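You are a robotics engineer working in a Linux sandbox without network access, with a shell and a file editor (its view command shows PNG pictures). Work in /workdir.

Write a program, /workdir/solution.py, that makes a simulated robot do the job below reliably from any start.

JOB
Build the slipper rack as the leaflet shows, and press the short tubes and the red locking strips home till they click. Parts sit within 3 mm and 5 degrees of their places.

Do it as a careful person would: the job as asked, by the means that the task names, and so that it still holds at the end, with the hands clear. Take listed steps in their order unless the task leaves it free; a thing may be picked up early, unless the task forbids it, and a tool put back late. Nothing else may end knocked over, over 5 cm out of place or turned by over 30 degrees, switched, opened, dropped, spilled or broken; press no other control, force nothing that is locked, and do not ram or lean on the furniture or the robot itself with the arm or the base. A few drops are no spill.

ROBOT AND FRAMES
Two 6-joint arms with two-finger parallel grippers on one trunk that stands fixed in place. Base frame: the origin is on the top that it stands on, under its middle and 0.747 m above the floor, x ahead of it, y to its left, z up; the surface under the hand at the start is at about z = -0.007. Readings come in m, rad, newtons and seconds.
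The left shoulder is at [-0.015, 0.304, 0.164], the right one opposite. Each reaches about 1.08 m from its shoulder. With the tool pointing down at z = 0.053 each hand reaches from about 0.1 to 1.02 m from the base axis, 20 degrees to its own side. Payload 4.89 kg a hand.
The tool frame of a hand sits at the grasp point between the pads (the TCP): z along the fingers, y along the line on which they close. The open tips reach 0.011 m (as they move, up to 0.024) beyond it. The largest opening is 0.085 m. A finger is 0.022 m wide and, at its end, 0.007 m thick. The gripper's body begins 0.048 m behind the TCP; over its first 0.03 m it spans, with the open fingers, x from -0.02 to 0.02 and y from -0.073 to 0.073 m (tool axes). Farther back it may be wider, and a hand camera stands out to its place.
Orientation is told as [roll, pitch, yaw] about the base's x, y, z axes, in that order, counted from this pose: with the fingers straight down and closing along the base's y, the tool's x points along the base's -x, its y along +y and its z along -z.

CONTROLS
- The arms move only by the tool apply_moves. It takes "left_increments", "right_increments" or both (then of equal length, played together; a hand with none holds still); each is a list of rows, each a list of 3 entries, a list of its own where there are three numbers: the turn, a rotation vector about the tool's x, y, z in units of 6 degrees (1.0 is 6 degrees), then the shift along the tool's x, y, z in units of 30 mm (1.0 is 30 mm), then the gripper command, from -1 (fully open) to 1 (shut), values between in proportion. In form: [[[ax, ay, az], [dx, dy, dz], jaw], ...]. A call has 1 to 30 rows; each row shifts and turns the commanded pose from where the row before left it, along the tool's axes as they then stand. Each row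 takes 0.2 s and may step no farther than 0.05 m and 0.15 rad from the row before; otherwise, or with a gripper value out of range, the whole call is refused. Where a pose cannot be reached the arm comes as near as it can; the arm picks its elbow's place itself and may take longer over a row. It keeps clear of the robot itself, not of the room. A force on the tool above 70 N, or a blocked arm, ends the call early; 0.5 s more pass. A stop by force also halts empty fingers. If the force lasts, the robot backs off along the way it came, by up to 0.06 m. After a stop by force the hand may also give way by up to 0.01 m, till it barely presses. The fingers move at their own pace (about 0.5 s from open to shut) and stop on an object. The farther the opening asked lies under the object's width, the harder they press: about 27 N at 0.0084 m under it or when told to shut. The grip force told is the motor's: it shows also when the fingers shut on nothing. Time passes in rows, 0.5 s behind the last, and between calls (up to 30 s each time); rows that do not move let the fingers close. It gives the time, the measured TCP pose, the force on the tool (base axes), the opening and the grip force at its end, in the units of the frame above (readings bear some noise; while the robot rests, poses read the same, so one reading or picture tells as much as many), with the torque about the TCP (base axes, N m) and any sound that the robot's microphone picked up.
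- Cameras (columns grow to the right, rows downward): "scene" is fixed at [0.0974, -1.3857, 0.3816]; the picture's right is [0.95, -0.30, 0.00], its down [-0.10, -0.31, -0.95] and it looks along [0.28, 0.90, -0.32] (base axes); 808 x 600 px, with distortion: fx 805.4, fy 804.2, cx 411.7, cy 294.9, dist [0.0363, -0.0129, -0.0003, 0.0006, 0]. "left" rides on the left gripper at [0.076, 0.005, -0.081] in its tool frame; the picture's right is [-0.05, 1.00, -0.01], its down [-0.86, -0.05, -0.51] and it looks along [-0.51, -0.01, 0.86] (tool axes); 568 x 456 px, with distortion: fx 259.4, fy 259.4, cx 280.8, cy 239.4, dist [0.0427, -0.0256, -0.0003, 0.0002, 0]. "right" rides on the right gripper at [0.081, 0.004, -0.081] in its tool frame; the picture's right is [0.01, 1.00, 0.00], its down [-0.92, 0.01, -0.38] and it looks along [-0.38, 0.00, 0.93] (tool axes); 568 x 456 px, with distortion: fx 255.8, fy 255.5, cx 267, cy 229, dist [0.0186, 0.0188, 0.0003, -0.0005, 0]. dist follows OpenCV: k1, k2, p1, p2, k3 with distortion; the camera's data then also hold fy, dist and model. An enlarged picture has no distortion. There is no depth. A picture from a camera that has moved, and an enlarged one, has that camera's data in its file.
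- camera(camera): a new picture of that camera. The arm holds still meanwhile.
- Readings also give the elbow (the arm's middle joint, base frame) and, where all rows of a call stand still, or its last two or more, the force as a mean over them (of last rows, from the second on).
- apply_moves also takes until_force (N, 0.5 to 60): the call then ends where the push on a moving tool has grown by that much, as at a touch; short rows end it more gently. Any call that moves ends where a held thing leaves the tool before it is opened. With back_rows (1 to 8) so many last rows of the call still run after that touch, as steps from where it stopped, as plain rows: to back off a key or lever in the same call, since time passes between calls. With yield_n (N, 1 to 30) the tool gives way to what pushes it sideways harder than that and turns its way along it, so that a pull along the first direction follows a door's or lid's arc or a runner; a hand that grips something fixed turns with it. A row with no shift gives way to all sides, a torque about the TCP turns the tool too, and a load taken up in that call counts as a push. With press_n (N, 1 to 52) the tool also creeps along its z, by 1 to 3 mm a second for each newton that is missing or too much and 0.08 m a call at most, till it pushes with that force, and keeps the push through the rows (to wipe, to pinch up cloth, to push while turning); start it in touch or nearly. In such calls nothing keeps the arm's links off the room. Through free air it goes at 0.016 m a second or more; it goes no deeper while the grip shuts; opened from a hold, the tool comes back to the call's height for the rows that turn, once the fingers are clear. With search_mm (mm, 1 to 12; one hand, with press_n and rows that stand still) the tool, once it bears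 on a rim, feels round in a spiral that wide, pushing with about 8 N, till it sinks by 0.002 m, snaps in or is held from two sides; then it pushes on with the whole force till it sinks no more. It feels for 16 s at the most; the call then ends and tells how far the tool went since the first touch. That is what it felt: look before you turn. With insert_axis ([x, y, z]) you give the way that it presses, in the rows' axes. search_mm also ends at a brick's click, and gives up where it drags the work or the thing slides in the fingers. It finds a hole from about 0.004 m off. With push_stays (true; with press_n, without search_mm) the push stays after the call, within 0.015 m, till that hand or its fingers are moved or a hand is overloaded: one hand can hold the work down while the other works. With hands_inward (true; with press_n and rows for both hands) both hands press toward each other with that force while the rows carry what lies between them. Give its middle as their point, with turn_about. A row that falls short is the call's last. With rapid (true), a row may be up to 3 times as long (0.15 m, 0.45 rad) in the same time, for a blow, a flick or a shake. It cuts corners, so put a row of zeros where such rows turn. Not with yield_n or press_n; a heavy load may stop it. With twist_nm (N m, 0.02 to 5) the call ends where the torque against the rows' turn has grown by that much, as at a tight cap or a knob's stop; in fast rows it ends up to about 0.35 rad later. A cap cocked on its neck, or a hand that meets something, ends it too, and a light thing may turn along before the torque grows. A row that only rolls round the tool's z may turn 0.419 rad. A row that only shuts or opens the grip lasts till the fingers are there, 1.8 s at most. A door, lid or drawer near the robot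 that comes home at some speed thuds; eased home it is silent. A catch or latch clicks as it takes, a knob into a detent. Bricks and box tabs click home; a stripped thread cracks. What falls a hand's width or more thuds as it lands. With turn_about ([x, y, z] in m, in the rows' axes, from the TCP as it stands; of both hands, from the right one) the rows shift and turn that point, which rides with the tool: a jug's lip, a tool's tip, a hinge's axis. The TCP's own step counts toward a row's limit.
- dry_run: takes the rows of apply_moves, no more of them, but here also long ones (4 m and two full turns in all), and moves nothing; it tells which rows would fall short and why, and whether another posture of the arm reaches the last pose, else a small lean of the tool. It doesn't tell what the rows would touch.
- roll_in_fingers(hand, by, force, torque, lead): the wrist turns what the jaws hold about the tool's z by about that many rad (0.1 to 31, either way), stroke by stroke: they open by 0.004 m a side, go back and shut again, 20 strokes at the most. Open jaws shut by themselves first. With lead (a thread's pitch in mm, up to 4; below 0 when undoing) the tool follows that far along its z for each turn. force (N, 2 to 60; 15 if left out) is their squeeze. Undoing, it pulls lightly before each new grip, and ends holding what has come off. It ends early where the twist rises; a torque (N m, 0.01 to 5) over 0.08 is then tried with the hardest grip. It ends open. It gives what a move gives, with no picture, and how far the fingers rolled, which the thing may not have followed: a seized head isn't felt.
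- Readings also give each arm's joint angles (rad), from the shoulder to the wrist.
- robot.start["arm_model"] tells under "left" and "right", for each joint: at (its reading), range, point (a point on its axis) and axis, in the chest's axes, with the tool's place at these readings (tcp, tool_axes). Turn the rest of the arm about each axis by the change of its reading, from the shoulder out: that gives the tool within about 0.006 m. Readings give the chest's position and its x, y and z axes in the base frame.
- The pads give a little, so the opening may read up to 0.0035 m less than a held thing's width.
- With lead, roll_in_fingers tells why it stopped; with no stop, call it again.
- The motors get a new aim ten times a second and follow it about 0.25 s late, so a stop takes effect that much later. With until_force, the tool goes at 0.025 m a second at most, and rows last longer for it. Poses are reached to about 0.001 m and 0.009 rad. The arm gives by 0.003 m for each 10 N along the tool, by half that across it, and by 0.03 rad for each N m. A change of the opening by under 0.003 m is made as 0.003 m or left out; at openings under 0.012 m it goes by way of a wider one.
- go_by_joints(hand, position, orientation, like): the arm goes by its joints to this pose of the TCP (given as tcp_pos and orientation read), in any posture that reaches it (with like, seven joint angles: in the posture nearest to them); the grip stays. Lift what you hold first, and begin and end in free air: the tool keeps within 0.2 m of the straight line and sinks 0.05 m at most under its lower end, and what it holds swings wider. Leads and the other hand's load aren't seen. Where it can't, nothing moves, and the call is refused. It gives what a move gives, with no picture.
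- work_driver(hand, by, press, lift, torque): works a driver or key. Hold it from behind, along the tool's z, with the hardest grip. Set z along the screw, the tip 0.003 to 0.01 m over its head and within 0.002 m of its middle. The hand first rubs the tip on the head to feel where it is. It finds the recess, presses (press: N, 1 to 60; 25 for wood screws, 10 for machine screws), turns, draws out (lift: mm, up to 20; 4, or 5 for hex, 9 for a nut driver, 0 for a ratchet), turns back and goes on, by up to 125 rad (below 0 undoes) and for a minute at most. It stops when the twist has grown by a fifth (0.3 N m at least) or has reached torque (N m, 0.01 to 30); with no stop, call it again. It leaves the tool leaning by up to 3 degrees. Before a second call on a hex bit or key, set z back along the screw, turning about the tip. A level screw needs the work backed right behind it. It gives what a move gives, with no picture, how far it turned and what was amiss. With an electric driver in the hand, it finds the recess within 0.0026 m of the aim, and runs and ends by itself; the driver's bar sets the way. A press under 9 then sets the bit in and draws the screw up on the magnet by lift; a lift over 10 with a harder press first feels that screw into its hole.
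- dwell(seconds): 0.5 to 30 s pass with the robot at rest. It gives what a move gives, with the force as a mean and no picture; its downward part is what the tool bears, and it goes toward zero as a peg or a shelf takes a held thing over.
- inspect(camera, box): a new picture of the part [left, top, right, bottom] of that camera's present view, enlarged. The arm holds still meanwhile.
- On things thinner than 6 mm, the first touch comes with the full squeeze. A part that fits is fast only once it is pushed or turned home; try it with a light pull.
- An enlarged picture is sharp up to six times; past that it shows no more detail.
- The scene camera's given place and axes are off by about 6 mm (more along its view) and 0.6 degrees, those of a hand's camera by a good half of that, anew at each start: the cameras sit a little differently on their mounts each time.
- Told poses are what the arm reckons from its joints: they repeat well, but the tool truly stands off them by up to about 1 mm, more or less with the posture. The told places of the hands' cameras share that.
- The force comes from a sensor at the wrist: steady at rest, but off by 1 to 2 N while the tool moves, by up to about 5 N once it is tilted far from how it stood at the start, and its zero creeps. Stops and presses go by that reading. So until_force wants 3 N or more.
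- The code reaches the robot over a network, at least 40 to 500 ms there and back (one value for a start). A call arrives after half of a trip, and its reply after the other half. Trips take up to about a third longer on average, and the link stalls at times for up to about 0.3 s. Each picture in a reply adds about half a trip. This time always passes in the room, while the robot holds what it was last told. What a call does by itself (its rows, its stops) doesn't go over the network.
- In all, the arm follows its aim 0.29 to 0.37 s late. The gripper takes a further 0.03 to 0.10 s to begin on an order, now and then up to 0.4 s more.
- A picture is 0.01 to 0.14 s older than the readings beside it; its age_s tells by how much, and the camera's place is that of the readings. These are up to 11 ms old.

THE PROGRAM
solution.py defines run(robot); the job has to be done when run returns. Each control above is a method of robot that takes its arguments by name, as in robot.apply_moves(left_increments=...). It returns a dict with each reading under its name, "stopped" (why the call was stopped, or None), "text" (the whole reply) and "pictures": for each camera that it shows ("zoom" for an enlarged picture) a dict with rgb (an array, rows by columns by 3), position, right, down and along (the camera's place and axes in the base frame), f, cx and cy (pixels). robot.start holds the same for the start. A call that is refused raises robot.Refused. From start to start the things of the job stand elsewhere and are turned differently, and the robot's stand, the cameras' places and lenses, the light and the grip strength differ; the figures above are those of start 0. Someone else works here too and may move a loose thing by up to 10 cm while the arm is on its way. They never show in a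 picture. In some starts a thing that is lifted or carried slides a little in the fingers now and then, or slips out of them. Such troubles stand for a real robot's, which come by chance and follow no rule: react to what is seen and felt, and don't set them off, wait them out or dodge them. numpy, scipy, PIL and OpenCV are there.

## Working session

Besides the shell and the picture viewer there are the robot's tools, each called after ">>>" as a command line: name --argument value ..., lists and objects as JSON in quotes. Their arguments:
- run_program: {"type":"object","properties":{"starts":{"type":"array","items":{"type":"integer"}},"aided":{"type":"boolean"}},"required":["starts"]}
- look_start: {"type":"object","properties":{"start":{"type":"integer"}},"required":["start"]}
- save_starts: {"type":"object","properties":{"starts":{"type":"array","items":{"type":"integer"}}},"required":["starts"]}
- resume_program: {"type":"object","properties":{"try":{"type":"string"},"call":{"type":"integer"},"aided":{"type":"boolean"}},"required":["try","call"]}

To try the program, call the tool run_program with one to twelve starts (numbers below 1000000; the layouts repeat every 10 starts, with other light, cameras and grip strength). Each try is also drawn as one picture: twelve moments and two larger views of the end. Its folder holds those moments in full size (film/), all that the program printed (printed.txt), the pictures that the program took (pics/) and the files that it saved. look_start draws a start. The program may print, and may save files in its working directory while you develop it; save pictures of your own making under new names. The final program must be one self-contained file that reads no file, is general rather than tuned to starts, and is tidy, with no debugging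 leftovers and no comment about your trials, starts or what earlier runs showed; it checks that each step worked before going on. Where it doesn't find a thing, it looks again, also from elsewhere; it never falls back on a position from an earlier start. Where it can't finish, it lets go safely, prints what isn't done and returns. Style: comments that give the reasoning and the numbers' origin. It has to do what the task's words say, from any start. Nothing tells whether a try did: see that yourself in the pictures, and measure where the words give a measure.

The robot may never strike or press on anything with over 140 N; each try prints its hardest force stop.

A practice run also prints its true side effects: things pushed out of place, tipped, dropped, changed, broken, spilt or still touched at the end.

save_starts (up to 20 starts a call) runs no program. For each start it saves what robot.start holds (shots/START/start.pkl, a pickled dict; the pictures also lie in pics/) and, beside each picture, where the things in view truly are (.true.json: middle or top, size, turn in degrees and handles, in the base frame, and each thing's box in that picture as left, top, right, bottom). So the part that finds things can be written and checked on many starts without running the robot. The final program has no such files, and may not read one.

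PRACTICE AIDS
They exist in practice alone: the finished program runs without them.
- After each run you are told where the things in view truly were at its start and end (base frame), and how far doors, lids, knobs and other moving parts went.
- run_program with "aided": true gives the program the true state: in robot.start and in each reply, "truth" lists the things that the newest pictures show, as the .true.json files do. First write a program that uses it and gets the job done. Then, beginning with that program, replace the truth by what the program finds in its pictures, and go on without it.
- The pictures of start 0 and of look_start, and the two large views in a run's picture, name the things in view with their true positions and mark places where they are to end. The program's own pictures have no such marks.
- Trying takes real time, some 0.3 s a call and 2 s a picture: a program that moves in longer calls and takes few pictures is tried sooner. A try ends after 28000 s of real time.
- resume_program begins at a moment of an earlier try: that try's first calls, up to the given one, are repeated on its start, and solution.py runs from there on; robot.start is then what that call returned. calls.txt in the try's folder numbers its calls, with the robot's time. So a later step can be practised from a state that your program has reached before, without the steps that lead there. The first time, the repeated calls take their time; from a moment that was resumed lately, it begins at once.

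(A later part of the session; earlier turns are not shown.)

```bash
cd /workdir; cat dev/p4.py | sed -n 340,669p
```

```text
        base, hand, leaflet = self.base, self.hand, self.every("leaflet")[0]
        for attempt in range(7):
            loose = [thing for thing in self.besides(base, leaflet) if thing.on is not base]
            leeway = self.leeway if self.leeway > 0.004 and attempt < 3 else 0
            site, push = choose_site(base, leaflet, leeway, loose, self.arm.shoulder)
            if push:
                self.push_leaflet(push)
                continue
            if length(base.ends() - base.at(site).ends()).max() > 0.004:
                self.grip(base, site)
                hand.feel([site @ inv(base.pose) @ hand.aim], 2 * TOUCH)
                self.release()
                if not self.track(base, [self.look()]):
                    self.locate(base)
            if length(base.ends() - base.at(site).ends()).max() < 0.005:
                self.site = site
                return
        raise Trouble("the base didn't slide")

    def plan(self, part, goal):
        """The easiest grasp that the controller agrees to: the hold, and the turns of part and goal that suit it."""
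        verdicts = {}
        for _, hold, start, end in grasps(self.arm, part, goal, self.besides(part), self.floor)[:40]:
            for pose in (start @ hold, end @ hold):
                if pose.tobytes() not in verdicts:
                    verdicts[pose.tobytes()] = self.hand.reaches(self.route(self.hand.aim, pose))
                if not verdicts[pose.tobytes()]:
                    break
            else:
                return hold, inv(part.pose) @ start, inv(goal) @ end
        raise Trouble(f"no grasp of a {part.kind} is within reach")

    def grip(self, part, goal):
        """Shuts the fingers on a part so that it can be taken to the goal. Gives the turn of the goal
        that suits the hold."""
        hand = self.hand
        hold, same, suited = self.plan(part, goal)
        hand.opening = approach_width(part)
        above = raised(part.pose @ same @ hold, CLEAR)
        if not self.travel(above):
            raise Trouble(f"there is no way to a {part.kind}")
        view = self.look()
        # Steel shows faint edges, so a tube is placed by the stand that it is in, or else by several views.
        sought = part.on or part
        if sought.kind in RODS or self.track(sought, [view]):
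            grasp, sought = part.pose @ same @ hold @ inv(view.tool) @ hand.aim, part
            if (not hand.feel([raised(grasp, CLEAR - 0.008), grasp], TOUCH)
                    and abs(hand.open_to(0) - part.width()) < 0.004):
                part.pose, part.on = part.pose @ same, None
                # The pads centre and align the part, but leave it as it lay within their plane.
                self.hold = hold @ nudge(offset(part.pose @ hold, hand.pose) * [1, 0, 1, 0, 1, 0])
                self.load, self.droop, hand.holds = part, DROOP, True
                return suited
            hand.open_to(approach_width(part))
            hand.go(above)
        self.locate(sought)
        raise Trouble(f"a {part.kind} was not where it had been")

    def pick_up(self, part, goal):
        """Grips a part and lifts it clear. Gives the turn of the goal that suits the hold."""
        hand, aside = self.hand, way_out(part, self.besides(part))
        suited = self.grip(part, goal)
        self.picked_from, lifted = aside @ part.pose, raised(hand.aim, LIFT)
        hand.follow(line(hand.aim, lifted) + line(lifted, aside @ lifted), 0.015, rest=0)
        return suited

    def release(self):
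        hand, part = self.hand, self.load
        self.move(part, hand.pose @ inv(self.hold))
        self.load, hand.holds = None, False
        hand.open_to(approach_width(part.at(DOWN @ inv(self.hold))))
        if abs(hand.aim[2, 1]) > 0.5:   # one finger is under the part
            hand.go(hand.aim @ shift(z=-0.025), 0.005)
        hand.go(raised(hand.aim, CLEAR), 0.02)

    def free_hand(self):
        """After a step that went wrong: puts the part back where it came from, and sees how it lies or
        where it fell."""
        part, hand = self.load, self.hand
        if part and (part is self.base or hand.clicked):
            self.release()
        elif part:
            if hand.holds:
                hand.go(raised(hand.aim, 0.03), 0.015)
                self.travel(raised(self.picked_from @ self.hold, 0.02 + self.droop))
                hand.feel([raised(hand.aim, self.floor - hand.aim[2, 3])], TOUCH)
                self.release()
            # Till it is found, the arm keeps clear of where it most likely is.
            self.load, self.fallen, part.pose = None, (part, hand.pose[:2, 3]), self.picked_from
        if self.fallen:
            self.locate(*self.fallen, [self.base.pose @ self.open_places()[0].pose])
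            self.fallen = None

    def awkward(self, part, goal):
        """Whether a part has come to lie so that it can't be taken straight to the goal."""
        strayed = part.roll() or length(offset(part.home, part.pose)[:3]) > 0.01
        return (strayed and not part.on and abs(part.pose[2, 0]) < 0.7
                and not grasps(self.arm, part, goal, self.besides(part), self.floor))

    def shove(self, part, goal):
        """Pushes a part that lies against something along itself with the shut fingers, till it can be
        taken to the goal. Gives whether there was a way to."""
        hand, others = self.hand, self.besides(part)
        hand.open_to(0)
        for distance, (back, front) in itertools.product(np.arange(0.03, 0.2, 0.03), (part.ends(), part.ends()[::-1])):
            way = unit(front - back)
            shoved = part.at(shift(*distance * way) @ part.pose)
            if (gaps(np.linspace(front, front + distance * way, 20), part.width() / 2, others).min() < -0.004
                    or not grasps(self.arm, shoved, goal, others, self.floor)):
                continue
            starts = [flat(*back - 0.02 * way + aside * np.cross(Z, way), yaw_of(part.pose) + yaw) @ DOWN
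                      @ shift(z=0.002 - TIP) for aside in (0, 0.007, -0.007) for yaw in np.arange(4) * np.pi / 2]
            path = max((line(raised(start, CLEAR), start) + [shift(*(distance + 0.02) * way) @ start]
                        for start in starts), key=lambda path: self.room(path + line(*path[-2:]), part))
            if self.room(path + line(*path[-2:]), part) > 0 and self.travel(path[0]):
                hand.feel(path[-2:], TOUCH)
                hand.go(raised(hand.aim, CLEAR))
                part.pose = shoved.pose
                self.locate(part)
                return True
        return False

    def lay_over(self, pose):
        """Stands the strip in the hand on its free end, in a pose that leans over backward, and lays it
        down from there. The hand can't turn so far, but the bench turns the strip in the fingers."""
        hand, half, steps = self.hand, STRIP_HALF * self.load.scale, np.linspace(0, 1, 16)
        foot, pads = shift(-half), shift(half - 0.019, 0, 0.004)   # where bench and fingers touch it
        poses = pose @ foot @ nudges(0, 0, 0, 0, (STRIP_LEAN - 0.04) * steps, 0) @ inv(foot)
        path = poses @ pads @ nudges(0, 0, 0, 0, -1.9 * steps, 0) @ inv(pads) @ self.hold   # ends nearly upright
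        if (self.arm.room(path, self.load.width(), self.besides(self.load), self.floor) > 0
                and self.travel(raised(path[0], DROOP))):
            hand.feel(list(path), 2 * TOUCH)
            last = length((path - hand.pose)[:, :3, 3]).argmin()
            self.picked_from, self.hold = poses[last], inv(poses[last]) @ path[last]

    def lay_out(self, part, goal):
        """One step toward a stray part's lying the right way up, and where the hand has room to take it
        as its goal needs: where it was at first or, for a steeply slanted hand, up on the base's slats."""
        k, roll, others = part.scale, part.roll(), self.besides(part)
        poses = [thing.home @ flip for thing in self.every(part.kind) for flip in (np.eye(4), HALF_TURN)]
        slant = np.eye(4)   # in which it is set down
        if part.kind == "post":
            poses = self.base.pose @ nudges((0, -0.02, 0.02), (0, -0.06, 0.06), (SLAT_TOP + POST_R) * k, 0, 0,
                                            (1, -1, 0.5, -0.5, 0))
        elif part.kind == "bar" and roll:   # set on its edge, turned by over 0.92 rad, it tips onto the next face
            poses = self.base.pose @ nudges(0, (0.09 * k, 0.075 * k, -0.09 * k), SLAT_TOP * k, 0, 0, (0, np.pi))
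            slant = raised(part.rolls(roll * np.pi / 2 - 1.04 * np.sign(roll))[0], 0.01)
        elif roll % 2:   # a strip that stands on its edge does so at 0.43 rad
            slant = raised(part.rolls(roll * (np.pi / 2 - 0.65))[0], 0.01)
        elif roll:       # one that lies on its back is turned end over end
            slant = shift(-STRIP_HALF * k) @ turn(Y, -STRIP_LEAN) @ shift(STRIP_HALF * k)
        for pose in poses:
            laid, pose = part.at(pose), pose @ slant
            if (gaps(np.linspace(*laid.ends(), 9), 0, others).min() < -0.001
                    or not grasps(self.arm, laid, goal, others, self.floor)):
                continue
            if grasps(self.arm, part, pose, others, self.floor):
                self.picked_from = pose @ self.pick_up(part, pose)
                if part.kind == "strip" and roll == 2:
                    self.lay_over(pose)
                return self.free_hand()
            if self.shove(part, pose):
                return

    def gauge(self, part, view):
        """Measures a part that is, or just was, in the fingers, in which it may have slid."""
        if part.kind in RODS:
            ends = sorted(part.ends(), key=lambda end: length(end - view.eye))
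            freedom, span = (IN_HAND, 1) if part.kind == "post" else (ENDWISE, 0.17)
            view = self.enlarged(view, ends[0] + np.outer((-0.04, span), ends[1] - ends[0]))
            for _ in range(2):
                place_by_ends(view, part, freedom)
                share = fit([view], part, freedom, (), (0.002, 0.0015, 0.001, 0.0005))[0]
            share *= part.kind == "post" or looks_round(view, part)
        else:
            slides = nudges(spread(0.016, 0.002), 0, spread(0.012, 0.002), 0, spread(0.2, 0.04), 0)
            slid = part.at(best_of([view], part, part.pose @ slides, 2.0))
            share, slid_share = (fit([view], trial, IN_HAND)[0] for trial in (part, slid))
            if slid_share > share:
                part.pose, share = slid.pose, slid_share
        return share > 0.5

    def is_down(self, goal):
        """Whether the hand is as low as it would be with its load at the goal. A long tube may have slid
        down in the fingers unseen, but with an end on a notch's wall it holds the hand up by 8 mm at least."""
        return (self.hand.pose - goal @ self.hold)[2, 3] < (0.006 if self.load.kind == "tube" else SEATED)

    def lower_tube(self, goal, grip):
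        """A long tube has under 1 mm of play at each end. So its far end goes in first, a little short
        of the notch's wall; then it is drawn toward that wall till the near end drops in too."""
        hand, k = self.hand, self.load.scale
        goal = goal @ (roll := turn(X, -np.arctan2(goal[2, 1], goal[2, 2])))
        grip, lift = inv(roll) @ grip, NOTCH_DEPTH * k + 0.002
        slanted = shift(z=lift / 2) @ turn(Y, lift / (2 * TUBE_HALF * k))
        path = [goal @ shift(-0.003, 0, lift) @ slanted @ grip, goal @ shift(-0.003) @ slanted @ grip]
        for inward in np.arange(0, 0.005, 0.001):
            hand.feel(path + [goal @ shift(inward) @ slanted @ grip, goal @ shift(inward, 0, -0.005) @ grip],
                      TOUCH, 0.003)
            if self.is_down(goal @ inv(roll)):
                return
            hand.go(raised(hand.aim, 0.004), rest=0)
            path = []

    def set_in(self, slot):
        """Lowers the load into its place, told in the base's frame."""
        part, hand, base = self.load, self.hand, self.base
        engagement = ENGAGEMENT[part.kind] * part.scale
        for attempt in range(7):
            if not self.travel(raised(base.pose @ slot @ self.hold, engagement + HOVER)):
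                raise Trouble(f"there is no way to the place of a {part.kind}")
            view = self.look()
            part.pose = view.tool @ inv(self.hold)
            if not self.gauge(part, view):
                self.droop = length(part.ends()[0] - part.pose[:3, 3])   # it may hang by its end
                raise Trouble(f"a {part.kind} has slid far in the fingers")
            self.hold = inv(part.pose) @ view.tool
            if not self.track(base, [view]):
                self.locate(base)
                continue
            goal, grip = base.pose @ slot, inv(part.pose) @ hand.aim
            error = offset(part.pose, raised(goal, engagement + HOVER))
            if length(error[:3]) + 0.1 * length(error[3:]) > 0.007 + 0.001 * attempt:
                continue
            if part.kind == "tube":
                self.lower_tube(goal, grip)
            else:
                hand.feel([raised(goal, height) @ grip for height in (engagement + 0.01, -0.006)], TOUCH, 0.003)
            if hand.clicked or self.is_down(goal):
                return
            hand.go(raised(goal, engagement + 0.01) @ grip, 0.01, 0)
        raise Trouble(f"a {part.kind} didn't go in")

    def check_seat(self, part, slot):
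        """Looks at a part that has been let go: it has to lie in its place."""
        base, view = self.base, self.look()
        self.track(base, [view])
        place = part.at(base.pose @ slot)
        part.pose = place.pose
        if part.kind == "tube":   # an end that is 2 mm out leaves the other lying on the notch's wall
            fits = self.gauge(part, view) and abs(offset(place.pose, part.pose)[0]) < 0.0023
        else:
            fits = self.track(part, [view], IN_RACK) and length(part.ends() - place.ends()).max() < SEATED
        if not fits:
            raise Trouble(f"a {part.kind} doesn't lie in its place")

    def press_on(self, spot):
        """Presses on a spot with the tips of the shut fingers."""
        hand = self.hand
        yaw = np.arctan2(-hand.aim[0, 1], hand.aim[1, 1])
        hand.open_to(0)
        for tilt, spin in itertools.product((0, 0.2, -0.2, 0.4, -0.4), sorted(spread(np.pi, np.pi / 8), key=abs)):
            touch = flat(*spot, yaw + spin) @ DOWN @ turn(Y, tilt) @ shift(z=-TIP)
            if self.room([raised(touch, 0.01)]) > 0 and self.travel(raised(touch, 0.02)):
                hand.feel([raised(touch, -0.005)], TOUCH, 0.003)
                hand.press()
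                hand.go(raised(touch, 0.04))
                return

    def build_in(self, part, slot):
        """Takes a part to its place, told in the base's frame, and presses it home if it has to click."""
        hand, base = self.hand, self.base
        if not hand.clicked:
            for _ in range(3):
                if self.awkward(part, base.pose @ slot):
                    self.lay_out(part, base.pose @ slot)
            slot = slot @ self.pick_up(part, base.pose @ slot)
            self.set_in(slot)
            if part.kind == "post":   # the grip passes on 25 to 30 N before it slips
                hand.press()
            self.release()
        if not hand.clicked and part.kind != "post":
            self.check_seat(part, slot)
        part.pose = base.pose @ slot
        if part.kind in ("post", "strip"):
            top = part.pose[:3, 3] + (POST_HALF if part.kind == "post" else STRIP_TOP) * part.scale * Z
            for along in (0, 0) if part.kind == "post" else (0, SOCKET_X, -SOCKET_X, 0):
                if not hand.clicked:
                    self.press_on(top + along * part.scale * part.pose[:3, 0])
            if not hand.clicked:
                raise Trouble(f"a {part.kind} didn't click")
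        part.on, hand.clicked = base, False

    def open_places(self):
        """The places that no part is built into yet, in building order and in the base's frame."""
        return rack_parts(self.base.at(np.eye(4)))[sum(thing.on is self.base for thing in self.things):]

    def build(self):
        self.survey()
        for place in self.open_places():
            tried = []
            for tries_left in range(7, -1, -1):
                try:
                    self.free_hand()
                    astray = self.site is None or length(offset(self.site, self.base.pose)[:3]) > 0.015
                    if astray and tries_left > 4:   # if it can't be slid, it may yet do where it stands
                        self.make_room()
                    # A stray part comes first, as it may be in the way; one that failed thrice, last.
                    part = min((thing for thing in self.every(place.kind) if thing.on is not self.base),
                               key=lambda thing: (tried.count(thing) // 3, thing not in tried, bool(thing.on)))
                    tried.append(part)
                    self.build_in(part, place.pose)
                    break
                except (Trouble, self.robot.Refused) as trouble:
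                    if not tries_left:
                        raise
                    print(f"Trying again: {trouble}.")

    def stand_clear(self):
        if self.hand.holds:
            self.free_hand()
        self.hand.go(raised(self.hand.aim, max(0.36 - self.hand.aim[2, 3], 0)))


def park_left(robot):
    """The left hand starts over the long tubes; it goes up and to its own side."""
    left = Hand(robot, "left")
    up = raised(left.aim, max(0.38 - left.aim[2, 3], 0))
    left.follow(line(left.aim, up) + line(up, shift(0.42, 0.33, 0.4) @ DOWN))


def run(robot):
    builder = Builder(robot)
    for steps in ((lambda: park_left(robot), builder.build), (builder.stand_clear,)):
        try:
            for step in steps:
                step()
        except Exception as trouble:   # whatever it was, the hand still has to let go and stand clear
            print(f"Giving up: {trouble}.")
    missing = [place.kind for place in builder.open_places()] if builder.base else ["all parts"]
    print(f"Not built in: {', '.join(missing)}." if missing else "The rack is built.")
```

```bash
cd /workdir; cat dev/p1.py dev/p3b.py
```

```text
"""Builds the slipper rack with the right arm and its hand camera.

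Steps, in the leaflet's order: four short tubes ("posts") into the base, two side bars onto them
with the notches inward, five long tubes into the notches, two red strips onto the bars' pins.

The rack stands so near the right arm that the arm's shoulder housing sweeps through it. So the
base is first slid outward, and every grasp and path is checked against a model of arm and parts.
Things are found by fitting their edges to pictures. Lengths are in metres, angles in radians, and
poses are 4 x 4 matrices in the base frame.
"""
import itertools

import cv2
import numpy as np
from scipy.spatial.transform import Rotation

# ---------------------------------------------------------------------------------------- frames

X, Y, Z = np.eye(3)


def shift(x=0.0, y=0.0, z=0.0):
    pose = np.eye(4)
    pose[:3, 3] = x, y, z
    return pose


def nudge(step):
    """Pose(s) from six numbers each: a shift and a rotation vector."""
    step = np.asarray(step, float)
    pose = np.zeros(step.shape[:-1] + (4, 4))
    pose[..., :3, :3] = Rotation.from_rotvec(step[..., 3:].reshape(-1, 3)).as_matrix().reshape(
        step.shape[:-1] + (3, 3))
    pose[..., :3, 3] = step[..., :3]
    pose[..., 3, 3] = 1
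    return pose


def nudges(*values):
    """Poses from all combinations of the values given for each of the six numbers."""
    return nudge(np.reshape(np.meshgrid(*values), (6, -1)).T)


def turn(axis, angle):
    return nudge([0, 0, 0, *(axis * angle)])


def flat(x, y, z, yaw):
    return nudge([x, y, z, 0, 0, yaw])


def inv(pose):
    return np.linalg.inv(pose)


def apply(pose, points):
    """Points (m x 3) carried by one pose, or by each of a stack of poses."""
    return points @ np.swapaxes(pose[..., :3, :3], -1, -2) + pose[..., None, :3, 3]


def offset(start, end):
    """The six numbers that nudge one pose into another, in the first one's axes."""
    step = inv(start) @ end
    return np.r_[step[:3, 3], Rotation.from_matrix(step[:3, :3]).as_rotvec()]


def raised(pose, height):
    return shift(z=height) @ pose


def yaw_of(pose):
    return np.arctan2(pose[1, 0], pose[0, 0])


def length(vectors):
    return np.linalg.norm(vectors, axis=-1)


def unit(vectors):
    return vectors / (length(vectors)[..., None] + 1e-12)


def spread(half, step):
    """Values from -half to half, zero among them."""
    return np.arange(-round(half / step), round(half / step) + 1) * step


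DOWN = turn(Y, np.pi)           # the tool's axes at orientation [0, 0, 0]
UPRIGHT = turn(Y, -np.pi / 2)   # stands a part's x axis up
HALF_TURN = turn(Z, np.pi)


def tool_pose(reply, side):
    pose = shift(*reply[f"{side}_tcp_pos"])
    pose[:3, :3] = Rotation.from_euler("xyz", reply[f"{side}_orientation"]).as_matrix()
    return pose @ DOWN


def camera_pose(picture):
    pose = shift(*picture["position"])
    pose[:3, :3] = Rotation.from_matrix(np.c_[picture["right"], picture["down"], picture["along"]]).as_matrix()
    return pose


# ----------------------------------------------------------------------------------------- parts
# Sizes of a kit of scale 1, measured in rectified close-ups; the scale of the kit at hand is found
# with the camera. A part's x axis runs along it. Tubes have their origin in the middle, all else
# under the middle. The base's slats run along its y; a bar's notches open toward its -y.

SOCKET_X, SOCKET_Y, SOCKET_TOP, SOCKET_R, BORE_R = 0.095, 0.138, 0.040, 0.013, 0.0082
SLAT_PITCH, SLAT_HALF, SLAT_TOP, RAIL_HALF, RAIL_TOP = 0.036, 0.009, 0.0294, 0.008, 0.0314
POST_HALF, POST_R, POST_SEAT = 0.070, 0.008, 0.014
BAR_HALF, BAR_BODY, BAR_TOP, BAR_SEAT, PIN = 0.013, 0.084, 0.034, 0.136, 0.006
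NOTCH_PITCH, NOTCH_HALF, NOTCH_WALL, NOTCH_DEPTH = 0.034, 0.0066, 0.005, 0.013
TUBE_HALF, TUBE_R, CHAMFER = 0.1422, 0.006, 0.001
STRIP_HALF, STRIP_TOP = 0.108, 0.012
REST_X, REST_Y, REST_TOP, REST_PITCH = 0.090, 0.100, 0.018, 0.042
HOLDER_X, HOLDER_Y, HOLDER_TOP, HOLDER_PITCH, HOLDER_FLOOR = 0.092, 0.019, 0.026, 0.046, 0.005
LEAFLET_HALF, LEAFLET_SLOPE, LEAFLET_LEAN, LEAFLET_DEPTH = 0.210, 0.297, 0.47, 0.19   # A3, whatever the kit's scale

WIDTH = {"post": 2 * POST_R, "tube": 2 * TUBE_R, "bar": 2 * BAR_HALF, "strip": 2 * BAR_HALF,
         "base": 2 * SLAT_HALF}
HEIGHT = {"bar": BAR_TOP, "strip": STRIP_TOP}
RODS = {"post": (POST_HALF, POST_R), "tube": (TUBE_HALF, TUBE_R)}
CHANNEL = {"post": "steel", "tube": "steel", "base": "white", "bar": "white"}
CORNERS = list(itertools.product((1, -1), repeat=2))

# Each kind's bulk as rounded boxes: (middle, half sizes, rounding added all round).
BULK = {
    "base": [((0, 0, RAIL_TOP / 2), (2 * SLAT_PITCH + SLAT_HALF, SOCKET_Y + RAIL_HALF, RAIL_TOP / 2), 0)]
    + [((a * SOCKET_X, b * SOCKET_Y, SOCKET_TOP / 2), (0.007, 0.007, SOCKET_TOP / 2 - 0.006), 0.006)
       for a, b in CORNERS],
    "post": [((0, 0, 0), (POST_HALF - POST_R, 0, 0), POST_R)],
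    "tube": [((0, 0, 0), (TUBE_HALF - TUBE_R, 0, 0), TUBE_R)],
    "bar": [((0, 0, BAR_TOP / 2), (STRIP_HALF - 0.006, BAR_HALF - 0.006, BAR_TOP / 2 - 0.006), 0.006)],
    "strip": [((0, 0, STRIP_TOP / 2), (STRIP_HALF, BAR_HALF, STRIP_TOP / 2), 0)],
    "rest": [((0, 0, 0.002), (REST_X, REST_Y, 0.002), 0)]
    + [((a * (REST_X - 0.01), 0, REST_TOP / 2), (0.01, REST_Y, REST_TOP / 2), 0) for a in (1, -1)],
    "holder": [((0, 0, HOLDER_TOP / 2), (HOLDER_X, HOLDER_Y, HOLDER_TOP / 2), 0)],
}
LEAFLET_FACE = turn(Y, LEAFLET_LEAN)   # from the middle of its foot: x into the sheet, z up along it


class Thing:
    """A thing on the bench, where it was last seen."""

    def __init__(self, kind, pose, scale, on=None, channel=None):
        self.kind, self.pose, self.scale = kind, pose, scale
        self.home = pose                                      # where it was first seen
        self.on = on                                          # the thing that it stands in and moves with
        self.channel = channel or CHANNEL.get(kind, "red")   # of a view, in which its edges are sought

    def at(self, pose, channel=None):
        return Thing(self.kind, pose, self.scale, channel=channel or self.channel)

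    def roll(self):
        """By how many quarter turns a bar or strip has tumbled about its length: -1 to 2."""
        quarters = round(np.arctan2(self.pose[2, 1], self.pose[2, 2]) / (np.pi / 2))
        return (quarters + 1) % 4 - 1 if self.kind in HEIGHT else 0

    def rolls(self, angles):
        """Turns about the middle line of a bar or strip."""
        middle = shift(z=HEIGHT[self.kind] / 2 * self.scale)
        return middle @ nudges(0, 0, 0, angles, 0, 0) @ inv(middle)

    def width(self):
        """Between the faces that the fingers take it by."""
        return (HEIGHT if self.roll() % 2 else WIDTH)[self.kind] * self.scale

    def boxes(self):
        """(pose, half sizes, rounding) of each box of its bulk."""
        if self.kind == "leaflet":   # and the room's wall, which can't be nearer than the back of its stand
            wall = max((self.pose @ shift(LEAFLET_DEPTH, y))[0, 3] for y in (LEAFLET_HALF, -LEAFLET_HALF))
            return [(self.pose @ LEAFLET_FACE @ shift(0.05, 0, LEAFLET_SLOPE / 2),
                     np.array([0.05, LEAFLET_HALF, LEAFLET_SLOPE / 2]), 0.0), (shift(wall + 2), np.full(3, 2.0), 0.0)]
        k = self.scale
        return [(self.pose @ shift(*np.multiply(middle, k)), np.multiply(half, k), rounding * k)
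                for middle, half, rounding in BULK[self.kind]]

    def distance(self, points):
        """How far points lie from its bulk; below zero inside it."""
        least = np.inf
        for pose, half, rounding in self.boxes():
            out = np.abs((points - pose[:3, 3]) @ pose[:3, :3]) - half
            least = np.minimum(least, length(np.maximum(out, 0)) + np.minimum(out.max(-1), 0) - rounding)
        return least

    def ends(self):
        """The two ends of a part's middle line."""
        pose, half, rounding = self.boxes()[0]
        return apply(pose, np.outer((-1, 1), X) * (half[0] + rounding))

    def balls(self):
        """Its bulk as balls (x, y, z, radius) 12 mm apart at most, so that no tube fits between."""
        balls = []
        for pose, half, rounding in self.boxes():
            grid = np.array(list(itertools.product(
                *[np.linspace(-h, h, int(np.ceil(h / 0.006)) + 1) for h in half])))
            grid = grid[(np.abs(grid) > half - 1e-9).sum(1) >= 2]   # the edges are enough
            balls.append(np.c_[apply(pose, grid), np.full(len(grid), rounding)])
        return np.vstack(balls)


def gaps(middles, radii, things):
    """The gap between each ball and the nearest of the things, 0.1 at most."""
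    return np.min([np.full(middles.shape[:-1], 0.1)] + [thing.distance(middles) - radii for thing in things], 0)


def rack_parts(base):
    """The parts in their places on the base, in building order. Those far away and on the right come
    first, as the others would be in the way of the shoulder housing, which swings in from the left."""
    k, top = base.scale, BAR_SEAT + BAR_TOP

    def part(kind, x, y, z, attitude=np.eye(4)):
        return Thing(kind, base.pose @ shift(x * k, y * k, z * k) @ attitude, k, base)

    return ([part("post", a * SOCKET_X, b * SOCKET_Y, POST_SEAT + POST_HALF, UPRIGHT) for a, b in CORNERS]
            + [part("bar", 0, -SOCKET_Y, BAR_SEAT, HALF_TURN), part("bar", 0, SOCKET_Y, BAR_SEAT)]
            + [part("tube", i * NOTCH_PITCH, 0, top - NOTCH_DEPTH + TUBE_R, turn(Z, np.pi / 2))
               for i in range(2, -3, -1)]
            + [part("strip", 0, b * SOCKET_Y, top) for b in (-1, 1)])


# ------------------------------------------------------------------------------------- the arm
# Link lengths from robot.start["arm_model"]; the radii of the housings as seen in the pictures.

UPPER_ARM, FOREARM, WRIST_LINK, HAND_LENGTH, SIDESTEP = 0.425, 0.392, 0.100, 0.242, 0.134
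HOUSING_END, HOUSING_R = 0.158, 0.061
TIP, PALM = 0.024, 0.048   # nearly shut fingers end this far beyond the TCP; the palm lies behind it


def hand_balls(opening):
    """Fingers, linkage, body and camera as balls in the tool's frame."""
    pad = opening / 2
    side = [(x, pad + 0.004, z, 0.004) for x in (-0.007, 0.007) for z in (TIP - 0.004, 0.01, 0, -0.01)]
    side += [(0, pad + 0.007, TIP - 0.012, 0.007), (0, pad + 0.009, -0.004, 0.009)]
    side += [(0, pad + 0.014, -0.026, 0.016), (0, pad / 2 + 0.04, -0.05, 0.02), (0, 0.054, -0.075, 0.02)]
    return np.array(side + [(x, -y, z, r) for x, y, z, r in side]
                    + [(0, 0, -0.078, 0.03), (0, 0, -0.11, 0.042), (0, 0, -0.15, 0.042),
                       (0, 0, -0.19, 0.042), (0.085, 0, -0.092, 0.027)])


class Arm:
    """Kinematics of the right arm, elbow up and wrist down, for stacks of tool poses.

    A pose is told by its "stance": heading of the arm, reach and height of the wrist from the
    shoulder, slope of the wrist link, and the last two joints. Moving evenly from one stance to
    another swings the shoulder housing through no more than the angle between them.
    """

    def __init__(self, start):
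        self.shoulder = np.add(start["chest position"], start["arm_model"]["right"]["point"][0])
        self.camera = inv(tool_pose(start, "right")) @ camera_pose(start["pictures"]["right"])
        # Learnt from pictures: how far the readings of joints 2 to 5 are off, the step from the
        # camera's told pose to its true one, and the tint that it gives to white and grey things.
        self.zeros, self.mount, self.cast = np.zeros(4), np.eye(4), 0.0

    @staticmethod
    def _axes(heading):
        ahead = np.outer(np.cos(heading), X) + np.outer(np.sin(heading), Y)
        return ahead, np.cross(Z, ahead)

    def stances(self, poses):
        tool_x, tool_y, tool_z, tcp = np.moveaxis(np.asarray(poses)[:, :3], 2, 0)
        wrist = tcp - HAND_LENGTH * tool_z - self.shoulder
        reach = np.sqrt(np.maximum(length(wrist[:, :2]) ** 2 - SIDESTEP ** 2, 0))
        heading = np.arctan2(wrist[:, 1], wrist[:, 0]) - np.arctan2(SIDESTEP, reach)
        ahead, aside = self._axes(heading)
        link = unit(np.cross(tool_z, aside))
        return np.c_[heading, reach, wrist[:, 2], np.arctan2(link[:, 2], (link * ahead).sum(1)),
                     np.arccos(np.clip((tool_z * aside).sum(1), -1, 1)),
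                     np.arctan2((tool_y * link).sum(1), -(tool_x * link).sum(1))]

    def _wrist(self, stances):
        ahead, aside = self._axes(stances[:, 0])
        link = np.cos(stances[:, 3:4]) * ahead + np.sin(stances[:, 3:4]) * Z
        return self.shoulder + SIDESTEP * aside + stances[:, 1:2] * ahead + stances[:, 2:3] * Z, link

    def poses(self, stances):
        aside = self._axes(stances[:, 0])[1]
        wrist, link = self._wrist(stances)
        tool_z = np.cos(stances[:, 4:5]) * aside + np.sin(stances[:, 4:5]) * np.cross(aside, link)
        tool_x = -np.cos(stances[:, 5:]) * link - np.sin(stances[:, 5:]) * np.cross(tool_z, link)
        poses = np.tile(np.eye(4), (len(stances), 1, 1))
        poses[:, :3] = np.stack([tool_x, np.cross(tool_z, tool_x), tool_z, wrist + HAND_LENGTH * tool_z], 2)
        return poses

    @staticmethod
    def _fold(stances):
        """The distance that upper arm and forearm span, and the upper arm's lean from the vertical."""
        reach, height, slope = stances.T[1:4]
        out, up = reach - WRIST_LINK * np.cos(slope), height - WRIST_LINK * np.sin(slope)
        span = np.hypot(out, up)
        cosine = (UPPER_ARM ** 2 + span ** 2 - FOREARM ** 2) / (2 * UPPER_ARM * span)
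        return span, np.arctan2(out, up) - np.arccos(np.clip(cosine, -1, 1))

    def correct(self, poses, sign):
        """The true poses for told ones (sign 1), or the told poses for true ones (sign -1)."""
        stances, zeros = self.stances(poses), sign * self.zeros
        heading, reach, height, slope, bend, roll = stances.T
        # The links as complex numbers in the arm's plane.
        upper, link = UPPER_ARM * 1j / np.exp(1j * self._fold(stances)[1]), WRIST_LINK * np.exp(1j * slope)
        wrist = np.c_[upper, reach + 1j * height - upper - link, link] @ np.exp(1j * zeros[:3].cumsum())
        return self.poses(np.c_[heading, wrist.real, wrist.imag, slope + zeros[:3].sum(), bend + zeros[3], roll])

    def room(self, poses, opening, things, floor, load=np.zeros((0, 4))):
        """The least gap of arm, hand and load (balls in the tool's frame) to the things, the bench
        and the arm itself over all poses; below zero if a pose is out of reach. Gaps of fingers and
        load count fourfold, as their places are known that much better."""
        poses = np.asarray(poses)
        stances = self.stances(poses)
        (heading, reach, _, _, bend, roll), (span, lean) = stances.T, self._fold(stances)
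        # Under 0.16 the forearm meets the shoulder; the last joint ends at 3.05 rad.
        if (reach.min() < 0.06 or span.min() < 0.162 or span.max() > 0.79 or np.abs(roll).max() > 2.98
                or np.abs(bend - np.pi / 2).max() > 1.25 or lean.min() < -1.45):
            return -1.0
        ahead, aside = self._axes(heading)
        wrist, link = self._wrist(stances)
        root = self.shoulder + SIDESTEP * aside
        upper = UPPER_ARM * (np.sin(lean)[:, None] * ahead + np.cos(lean)[:, None] * Z)
        knee = wrist - WRIST_LINK * link
        trunk = [(self.shoulder + 0 * aside, self.shoulder + HOUSING_END * aside, HOUSING_R),
                 (root, root + upper, 0.055),
                 (self.shoulder + 0 * aside, self.shoulder * [1, 1, 0] + 0 * aside, 0.07)]
        starts, ends, radii = map(np.array, zip(
            trunk[1], (wrist, knee, 0.048), (knee, knee - SIDESTEP * aside, 0.048),
            (knee - SIDESTEP * aside, self.shoulder + upper, 0.045)))
        limbs = np.linspace(starts, ends, 7)
        # The housing has to swing here from the left, where it is out of everything's way.
        housing = self.shoulder + HOUSING_END * self._axes(np.linspace(0, heading.min(), 24))[1]
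        least = min(gaps(limbs, radii[:, None], things).min(), gaps(housing, HOUSING_R, things).min(),
                    (limbs[..., 2] - radii[:, None]).min() - floor)
        balls = np.vstack([hand_balls(opening), load])
        middles, radii = apply(poses, balls[:, :3]), balls[:, 3]
        bulky = radii >= 0.02
        free = np.minimum(gaps(middles, radii, things), middles[..., 2] - radii - floor + 0.003 * ~bulky)
        least = min(least, (free * np.where(bulky, 1, 4)).min())
        for a, b, radius in trunk:
            rel, axis = middles - a[:, None], (b - a)[:, None]
            along = np.clip((rel * axis).sum(2) / (axis * axis).sum(2), 0, 1)
            # The controller keeps the hand 12 mm from the arm, as dry_run shows.
            least = min(least, (length(rel - along[..., None] * axis) - radius - radii - 0.012 * bulky).min())
        return least


# -------------------------------------------------------------------------------------- planning

COMFORT = 0.02        # more room than this is of no further use
LIFT = 0.045          # this much takes a part clear of its stand and its neighbours
LEAFLET_PUSH = 0.043  # things may end 5 cm from their places
ENGAGEMENT = {"post": SOCKET_TOP - POST_SEAT, "bar": POST_SEAT + 2 * POST_HALF - BAR_SEAT,
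              "tube": NOTCH_DEPTH, "strip": PIN}   # how far each part goes into its place


def choose_site(base, leaflet, leeway, things, shoulder):
    """Where to build, and how far the leaflet has to give way for it.

    The shoulder housing should pass the near posts and, if it can be had, the nearest long tube;
    the hand needs room beside the rack over each loose part; and little should be moved."""
    k, (x, y, z) = base.scale, base.pose[:3, 3]
    moves = np.array(list(itertools.product(np.arange(-0.02, 0.15, 0.0025), spread(0.12, 0.005), [0], [0], [0],
                                            spread(0.32, 0.04))))
    poses = nudge(moves + [x, y, z, 0, 0, yaw_of(base.pose)])
    corners = np.array([(a * SOCKET_X, b * SOCKET_Y, 0) for a, b in CORNERS]) * k
    swing = np.linspace(0, np.pi / 2, 24)   # of the housing, from straight ahead to the left
    housing = apply(inv(poses), shoulder + HOUSING_END * np.c_[np.cos(swing), np.sin(swing), 0 * swing])[..., :2]
    past_posts = length(np.abs(housing) - corners[0, :2]).min(1) - BAR_HALF * k - HOUSING_R
    past_tubes = -housing[..., 0].max(1) - (2 * NOTCH_PITCH + TUBE_R) * k - HOUSING_R
    parts = apply(inv(poses), np.array([thing.pose[:3, 3] for thing in things if thing.kind in ENGAGEMENT]))
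    beside = length(np.maximum(np.abs(parts[..., :2]) - corners[0, :2], 0)).min(1)
    worth = (8 * np.minimum(past_posts, 0.012) + 2 * np.minimum(past_posts, COMFORT)
             + 8 * np.minimum(past_tubes, 0.003) + 2 * np.minimum(past_tubes, 0.014)
             + 3 * np.minimum(beside, 0.05) + np.minimum(beside, 0.07)
             - 0.1 * length(moves[:, :2]) - 0.02 * np.abs(moves[:, 5]))
    rim = base.at(np.eye(4)).balls()
    rim = rim[rim[:, 2] < 0.007] + [0, 0, 0.004, 0]
    options = [(value - 0.3 * push, push, pose) for push in (0, leeway / 2, leeway)
               for free in [gaps(apply(poses, corners + 0.008 * Z), SOCKET_R * k,
                                 things + [leaflet.at(leaflet.pose @ shift(push))]).min(1) > 0.005]
               for value, pose in zip(worth[free], poses[free])]
    for _, push, pose in sorted(options, key=lambda option: -option[0]):
        way = np.array(line(base.pose, pose, 0.02)[1:])
        if gaps(apply(way, rim[:, :3]), rim[:, 3], things + [leaflet.at(leaflet.pose @ shift(push))]).min() > 0.003:
            return pose, push
    return base.pose, 0


def alike(kind):
    """The turns that leave a part as it was."""
    if kind == "post":
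        return [flip @ turn(X, angle) for flip in (np.eye(4), HALF_TURN) for angle in np.arange(16) * np.pi / 8]
    if kind == "tube":
        return [flip @ turn(X, angle) for flip in (np.eye(4), HALF_TURN) for angle in spread(0.3, 0.15)]
    return [np.eye(4), HALF_TURN] if kind == "strip" else [np.eye(4)]


def holds(part, goal, floor, camera):
    """The ways to hold a part as it lies: (cost, the tool's pose in the part's frame)."""
    k = part.scale

    def over(along, tips, tilt):
        """From above, with the lowest corner of the finger tips at a height in the part's frame."""
        tips = max(tips, floor + 0.0015 - (part.pose @ shift(along))[2, 3])
        return shift(along, 0, tips + TIP * np.cos(tilt) + 0.011 * abs(np.sin(tilt))) @ DOWN @ turn(Y, tilt)

    tilts = spread(0.45, 0.15)
    if part.kind == "base":   # by a slat; at an outer one the fingers can't wedge between its neighbours
        return [(0.5 * (abs(slat) < 2), shift(slat * SLAT_PITCH * k) @ turn(Z, way) @ over(0, SLAT_TOP * k - 0.007, 0))
                for slat in range(-2, 3) for way in (np.pi / 2, -np.pi / 2)]
    if part.kind == "post" and abs(part.pose[2, 0]) > 0.7:
        # Both ends stay in the camera's view. In an upright hold it can be pressed home at once.
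        return [(cost + 0.2 * bool(tilt), shift(POST_HALF * k - depth) @ UPRIGHT @ turn(Y, tilt))
                for cost, depth in ((0, 0.026), (0.4, 0.005)) for tilt in tilts]
    if part.kind == "strip" and part.roll() == 2:   # by an end, to turn it end over end
        return [(0, part.rolls(np.pi)[0] @ over(STRIP_HALF * k - 0.008, 0.0015, tilt)) for tilt in (0.8, 0.95)]
    if part.roll():   # by its upper 9 mm only, so that the lower finger can be drawn out from under it
        upper_face = (part.rolls(-part.roll() * np.pi / 2)[0]
                      @ shift(z=(HEIGHT[part.kind] + BAR_HALF) * k - part.width() / 2))
        return [(6 * abs(along), upper_face @ flip @ shift(along * k, 0, TIP - 0.009) @ DOWN)
                for flip in (np.eye(4), HALF_TURN) for along in spread(0.068, 0.017)]
    depths = {"post": (-0.01, -0.0055), "tube": (-0.008, -0.004), "bar": (0.008, 0.02), "strip": (0.0015,)}[part.kind]
    half = length(part.ends()[0] - part.ends()[1]) / 2
    if part.kind == "post" and abs(goal[2, 0]) > 0.7:   # half of the quarter turn is made at each end of the way
        places, tilts = [(0, half - 0.008)], (0.6, 0.8, 0.95)
    elif goal[2, 3] < floor + POST_HALF:   # it is only laid down elsewhere, so any hold will do
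        places, tilts = [(-4 * along, along) for along in np.arange(0.01 - half, 0.005, 0.02)], spread(0.6, 0.3)
    else:   # a bar between its notches, a tube best beside a rail of the rest
        places = {"bar": [(6 * abs(along), along * k) for along in (-0.051, -0.017, 0.017)],
                  "tube": [(0, 0.016 - (REST_X - 0.02) * k), (0.25, -0.017 - REST_X * k), (0.6, -0.08 * k)],
                  "strip": [(0, 0.078 - half), (0.4, 0.04 - half)]}[part.kind]
    ways = [(cost + 0.5 * (tips > depths[0]), flip @ over(along, tips, tilt))
            for flip in (np.eye(4), HALF_TURN)[:1 + (part.kind == "bar")]
            for tips in depths for tilt in tilts for cost, along in places]
    if part.kind in ("post", "bar") or goal[2, 3] < floor + POST_HALF:
        return ways
    # Tubes and strips show how they sit in the fingers only by an end, so that has to be in view.
    ends = [(inv(hold @ camera) @ shift(-half, 0, 0.01))[:3, 3] for _, hold in ways]
    return [way for way, end in zip(ways, ends) if -end[1] / end[2] < 0.77]


def approach_width(part):
    """The opening to come at a part with. Between slats and between tubes there is little to spare."""
    return part.width() + {"base": 0.005, "tube": 0.007}.get(part.kind, 0.01)


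def way_out(part, things):
    """The least step aside after which a part, once lifted a little, can rise freely: it may have
    fallen with an end under the rack."""
    balls = part.balls()
    for distance, angle in itertools.product((0, 0.015, 0.03, 0.06, 0.1, 0.15), np.arange(8) * np.pi / 4):
        step = distance * turn(Z, yaw_of(part.pose) + angle)[:3, 0]
        way = LIFT * Z + np.vstack([np.linspace(0, step, 10)[3:], np.linspace(step, step + 0.15 * Z, 15)])
        if gaps(balls[:, :3] + way[:, None], balls[:, 3], things).min() > 0.003:
            return shift(*step)
    return shift()


def grasps(arm, part, goal, things, floor):
    """The ways to take a part to a goal pose, easiest first: (cost, hold, start, end). The last two
    are the part's pose and the goal, turned so that the hold fits them."""

    def cost(pose, hold, load, aside):
        tool = pose @ hold
        tilt = np.arccos(np.clip(-tool[2, 2], -1, 1))
        if tilt > 1.05:
            return np.inf
        column = [raised(tool, height) for height in (0, 0.02, 0.045, 0.07, 0.1, 0.13, 0.16, 0.2, 0.25)]
        room = arm.room(column, approach_width(part), things, floor)
        if room > 0 and part.kind != "base":   # which is only slid
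            room = min(room, arm.room(aside @ column[2:], approach_width(part), things, floor, load))
        return tilt + 2 * (1 - min(room / COMFORT, 1)) ** 3 if room > 0 else np.inf

    ways, out = [], way_out(part, things)
    for hold_cost, hold in holds(part, goal, floor, arm.camera):
        load = part.at(inv(hold)).balls()
        ends = [sorted(((cost(pose @ same, hold, load, aside), pose @ same) for same in alike(part.kind)),
                       key=lambda end: end[0])[:3] for pose, aside in ((part.pose, out), (goal, shift()))]
        ways += [(hold_cost + first + second, hold, start, end)
                 for (first, start), (second, end) in itertools.product(*ends) if first + second < np.inf]
    return sorted(ways, key=lambda way: way[0])
```

```bash
cd /workdir; grep -n "class Clutter" -A 62 dev/p2.py; cat dev/ed.py; ls runs | tail -20; cat dev/x_log.py | head -60
```

```text
423:class Clutter(Thing):
424-    """The bottles and kitchen rolls that stand about, as a map. A spot is free of them if, in some
425-    view, the bench or something low shows through the air above it."""
426-
427-    CELL, TOP = 0.01, 0.218   # they are 0.23 high at most; the arm's model has 0.012 to spare
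428-
429-    def __init__(self, views, kit, leaflet, shoulder):
430-        super().__init__("clutter", shift(0.03, -1.2, leaflet.pose[2, 3]), 1)
431-        spots = apply(self.pose, np.moveaxis(np.mgrid[:66, :145, :1], 0, -1)[:, :, 0] * self.CELL)
432-        from_kit = gaps(spots + 0.004 * Z, 0, kit)
433-        # A tint, the logarithms of red over green and of green over blue, is the same in shadow.
434-        tints = [-np.diff(np.log(cv2.GaussianBlur(view.rgb, (0, 0), 1.5) + 4)) for view in views]
435-        around = [view.project(spots[None, (from_kit > 0.02) & (from_kit < 0.07)]) for view in views]
436-        seen = np.vstack([sample(tint, pixels)[sample(view.open, pixels) > 0.99]
437-                          for view, tint, pixels in zip(views, tints, around)])
438-        bench = np.median(seen[seen[:, 0] < np.median(seen[:, 0])], 0)
439-        shown, free = 0, False
440-        for view, tint in zip(views, tints):
441-            # White paper is redder than the bench by 0.08 to 0.18, flat cardboard by 0.27 to 0.45.
442-            low = (length(tint - bench + (0.045, 0)) < 0.1) | (length(tint - bench - (0.39, 0.19)) < 0.2)
443-            low = cv2.erode(low * view.open, np.ones((5, 5)))
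444-            for height in np.arange(0.01, 0.14, 0.03):
445-                pixels = view.project(spots + height * Z)
446-                shown, free = shown + sample(view.open, pixels), free | (sample(low, pixels) > 0.5)
447-        behind, beside, _ = np.moveaxis(apply(inv(leaflet.pose), spots), 2, 0)
448-        known = ((from_kit < 0.03) | (behind > -0.03) & (np.abs(beside) < LEAFLET_HALF + 0.03)
449-                 | (length((spots - shoulder - (0.03, 0.07, 0))[..., :2]) < 0.21))   # the arm's foot and housing
450-        tall = cv2.morphologyEx(np.uint8((shown > 3) & ~free & ~known), cv2.MORPH_OPEN, np.ones((3, 3)), borderValue=0)
451-        self.map = np.minimum(cv2.distanceTransform(1 - tall, cv2.DIST_L2, 5) * self.CELL, 1)
452-
453-    def boxes(self):
454-        return []
455-
456-    def distance(self, points):
457-        local = points - self.pose[:3, 3]
458-        cells = np.clip(np.round(local[..., :2] / self.CELL), 0, np.subtract(self.map.shape, 1)).astype(int)
459-        aside = np.hypot(self.map[cells[..., 0], cells[..., 1]], length(local[..., :2] - cells * self.CELL))
460-        return np.hypot(aside, np.maximum(local[..., 2] - self.TOP, 0))
class F:
    def __init__(s,n): s.n='/workdir/dev/'+n;s.t=open(s.n).read()
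    def sub(s,a,b):
        assert a in s.t,a
        s.t=s.t.replace(a,b);return s.save()
    def between(s,a,b,new):
        i=s.t.index(a);j=s.t.index(b,i) if b else len(s.t);s.t=s.t[:i]+new+s.t[j:];return s.save()
    def save(s): open(s.n,'w').write(s.t);return s
p1,p2,p3,p3b,p4,xl=map(F,('p1.py','p2.py','p3.py','p3b.py','p4.py','x_log.py'))
039_start245
039_start61
040_start106
040_start110
040_start111
040_start112
040_start113
040_start114
040_start115
040_start116
040_start117
040_start118
040_start119
040_start126
041_start63
042_start60
042_start63
043_start64
043_start67
044_start64


# ---- dev hooks
import pickle, time, traceback, sys
np.set_printoptions(precision=4, suppress=True, linewidth=200)
LOG=[];QUIET=[];FINDS=[];FITS=[];PICS={};STATE={};CUR={'n':0,'B':None,'truth':None}
def log(*a): LOG.append('%3d '%CUR['n']+' '.join(str(x) for x in a))
def mm(v): return '['+' '.join('%.1f'%(x*1000) for x in np.ravel(v))+']'
TN={'bar':'side bar','strip':'locking strip','holder':'tube holder','rest':'tube rest','tube':'long tube','post':'short tube','leaflet':'leaflet','base':'slipper rack base'}
def terr(th):
    c=[t for t in CUR['truth'] or [] if t['name']==TN[th.kind]]
    if not c: return ''
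    p=apply(th.pose,np.array([{'base':(0,0,.02),'bar':(0,0,.02),'strip':(0,0,.006),'holder':(0,0,.013),'rest':(0,0,.009),'leaflet':(.0965/th.scale,0,.1325/th.scale)}.get(th.kind,(0,0,0))])*th.scale)[0]
    t=min(c,key=lambda t:length(p-t['centre']));return 'TRUE-ERR '+mm(p-t['centre'])+(' tilt %s'%t['tilt'] if t.get('tilt') and th.kind!='tube' else ' dz %.0f'%(1000*np.diff(t['foot_top_z'])[0]) if th.kind=='tube' else '')
class Spy:
    def __init__(s,r): s.r=r;s.start=r.start;s.Refused=r.Refused
    def __getattr__(s,name):
        f=getattr(s.r,name)
        def g(**k):
            CUR['n']+=1
            if CUR['n']>2500: raise RuntimeError('call cap')
            r=f(**k)
            if name in('camera','inspect'): CUR['truth']=r.get('truth')
            if name=='dry_run' and 'right hand would fall short' in r: log('DRY',str(r['right hand would fall short'])[:150])
            if name=='apply_moves':
                h=[t for t in r['text'].splitlines() if t.startswith('heard') or 'leant' in t]
                if h or r['stopped'] or 'until_force' in k: log('  mv',mm(r['right_tcp_pos']),'F',np.round(r['right_wrist_force'],1),'T',np.round(r['right_ft_torque'],2),'w',mm(r['right_grip_width']),h or '',(r['stopped'] or '').replace('stopped in row','row').replace('(right hand)','').replace('the force on the tool changed','F')[:(20 if 'force on' in (r['stopped'] or '') else 200)])
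            return r
        return g
_vi=View.__init__
def _v(self,picture,opening,arm):
    _vi(self,picture,opening,arm);self.n=CUR['n'];PICS[self.n]=(self.told,float(opening))
View.__init__=_v
_fit=fit
def fit(views,thing,freedom,others=(),*a,**k):
    p=thing.pose;r=_fit(views,thing,freedom,others,*a,**k);who=sys._getframe(1).f_code.co_name
    if who!='sightings':
        if not QUIET: log('  fit',who,thing.kind,r.round(2),mm(offset(p,thing.pose)),terr(thing),'prior '+terr(thing.at(p))[9:] if who=='gauge' else '')
        FITS.append(dict(share=r,n=[v.n for v in views],who=who,kind=thing.kind,k=thing.scale,before=p,after=thing.pose,mount=views[0].arm.mount,zeros=views[0].arm.zeros,shoulder=views[0].arm.shoulder,freedom=freedom,others=[(o.kind,o.pose) for o in others]))
    return r
def snapshot(B):
    ix=lambda t:None if t is None else B.things.index(t)
    d={k:v for k,v in B.__dict__.items() if k not in('robot','hand','arm','mount','things','base','load','fallen')}
    return dict(d=pickle.loads(pickle.dumps(d)),things=[{**t.__dict__,'on':ix(t.on)} for t in B.things],load=ix(B.load),fallen=B.fallen and (ix(B.fallen[0]),B.fallen[1]),mount=B.arm.mount,zeros=B.arm.zeros,cast=B.arm.cast,hand={k:v for k,v in B.hand.__dict__.items() if k not in('robot','reply','correct')},shoulder=B.arm.shoulder,camera=B.arm.camera,reply={k:v for k,v in B.hand.reply.items() if k not in('pictures','truth')})
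def wrap(cls,name,quiet=False):
    f=getattr(cls,name)
    def g(self,*a,**k):
        CUR['B']=self
        if name in('build_in','free_hand'): STATE[CUR['n']]=snapshot(self)
        d=' '.join(x.kind if isinstance(x,Thing) else x if isinstance(x,str) else mm(x[:3,3]) if getattr(x,'shape',0)==(4,4) else '' for x in a)
        p=a[0].pose if a and isinstance(a[0],Thing) else None
        if not quiet: log('>',name,d)
        r=f(self,*a,**k)
        if name=='plan': log('  hold',mm(r[0][:3,3]),'stance',self.arm.stances([a[0].pose@r[1]@r[0],a[1]@r[2]@r[0]]).round(2).tolist())
        elif name=='locate': log('  locate',d,r,mm(offset(p,a[0].pose)),terr(a[0]))
        elif name=='take_stock': log('  stock',r,[(t.kind,mm(t.pose[:2,3])) for t in self.things if t.on is None],'k %.4f'%self.base.scale,mm(self.floor),'zeros',mm(self.arm.zeros),'mount',mm(offset(np.eye(4),self.arm.mount)))
        elif r is False or r is np.False_: log('  FAILED',name,d)
        return r
    setattr(cls,name,g)
for _n in ('push_leaflet','make_room','build_in','set_in','press_on','shove','lay_out','lay_over'): wrap(Builder,_n)
```

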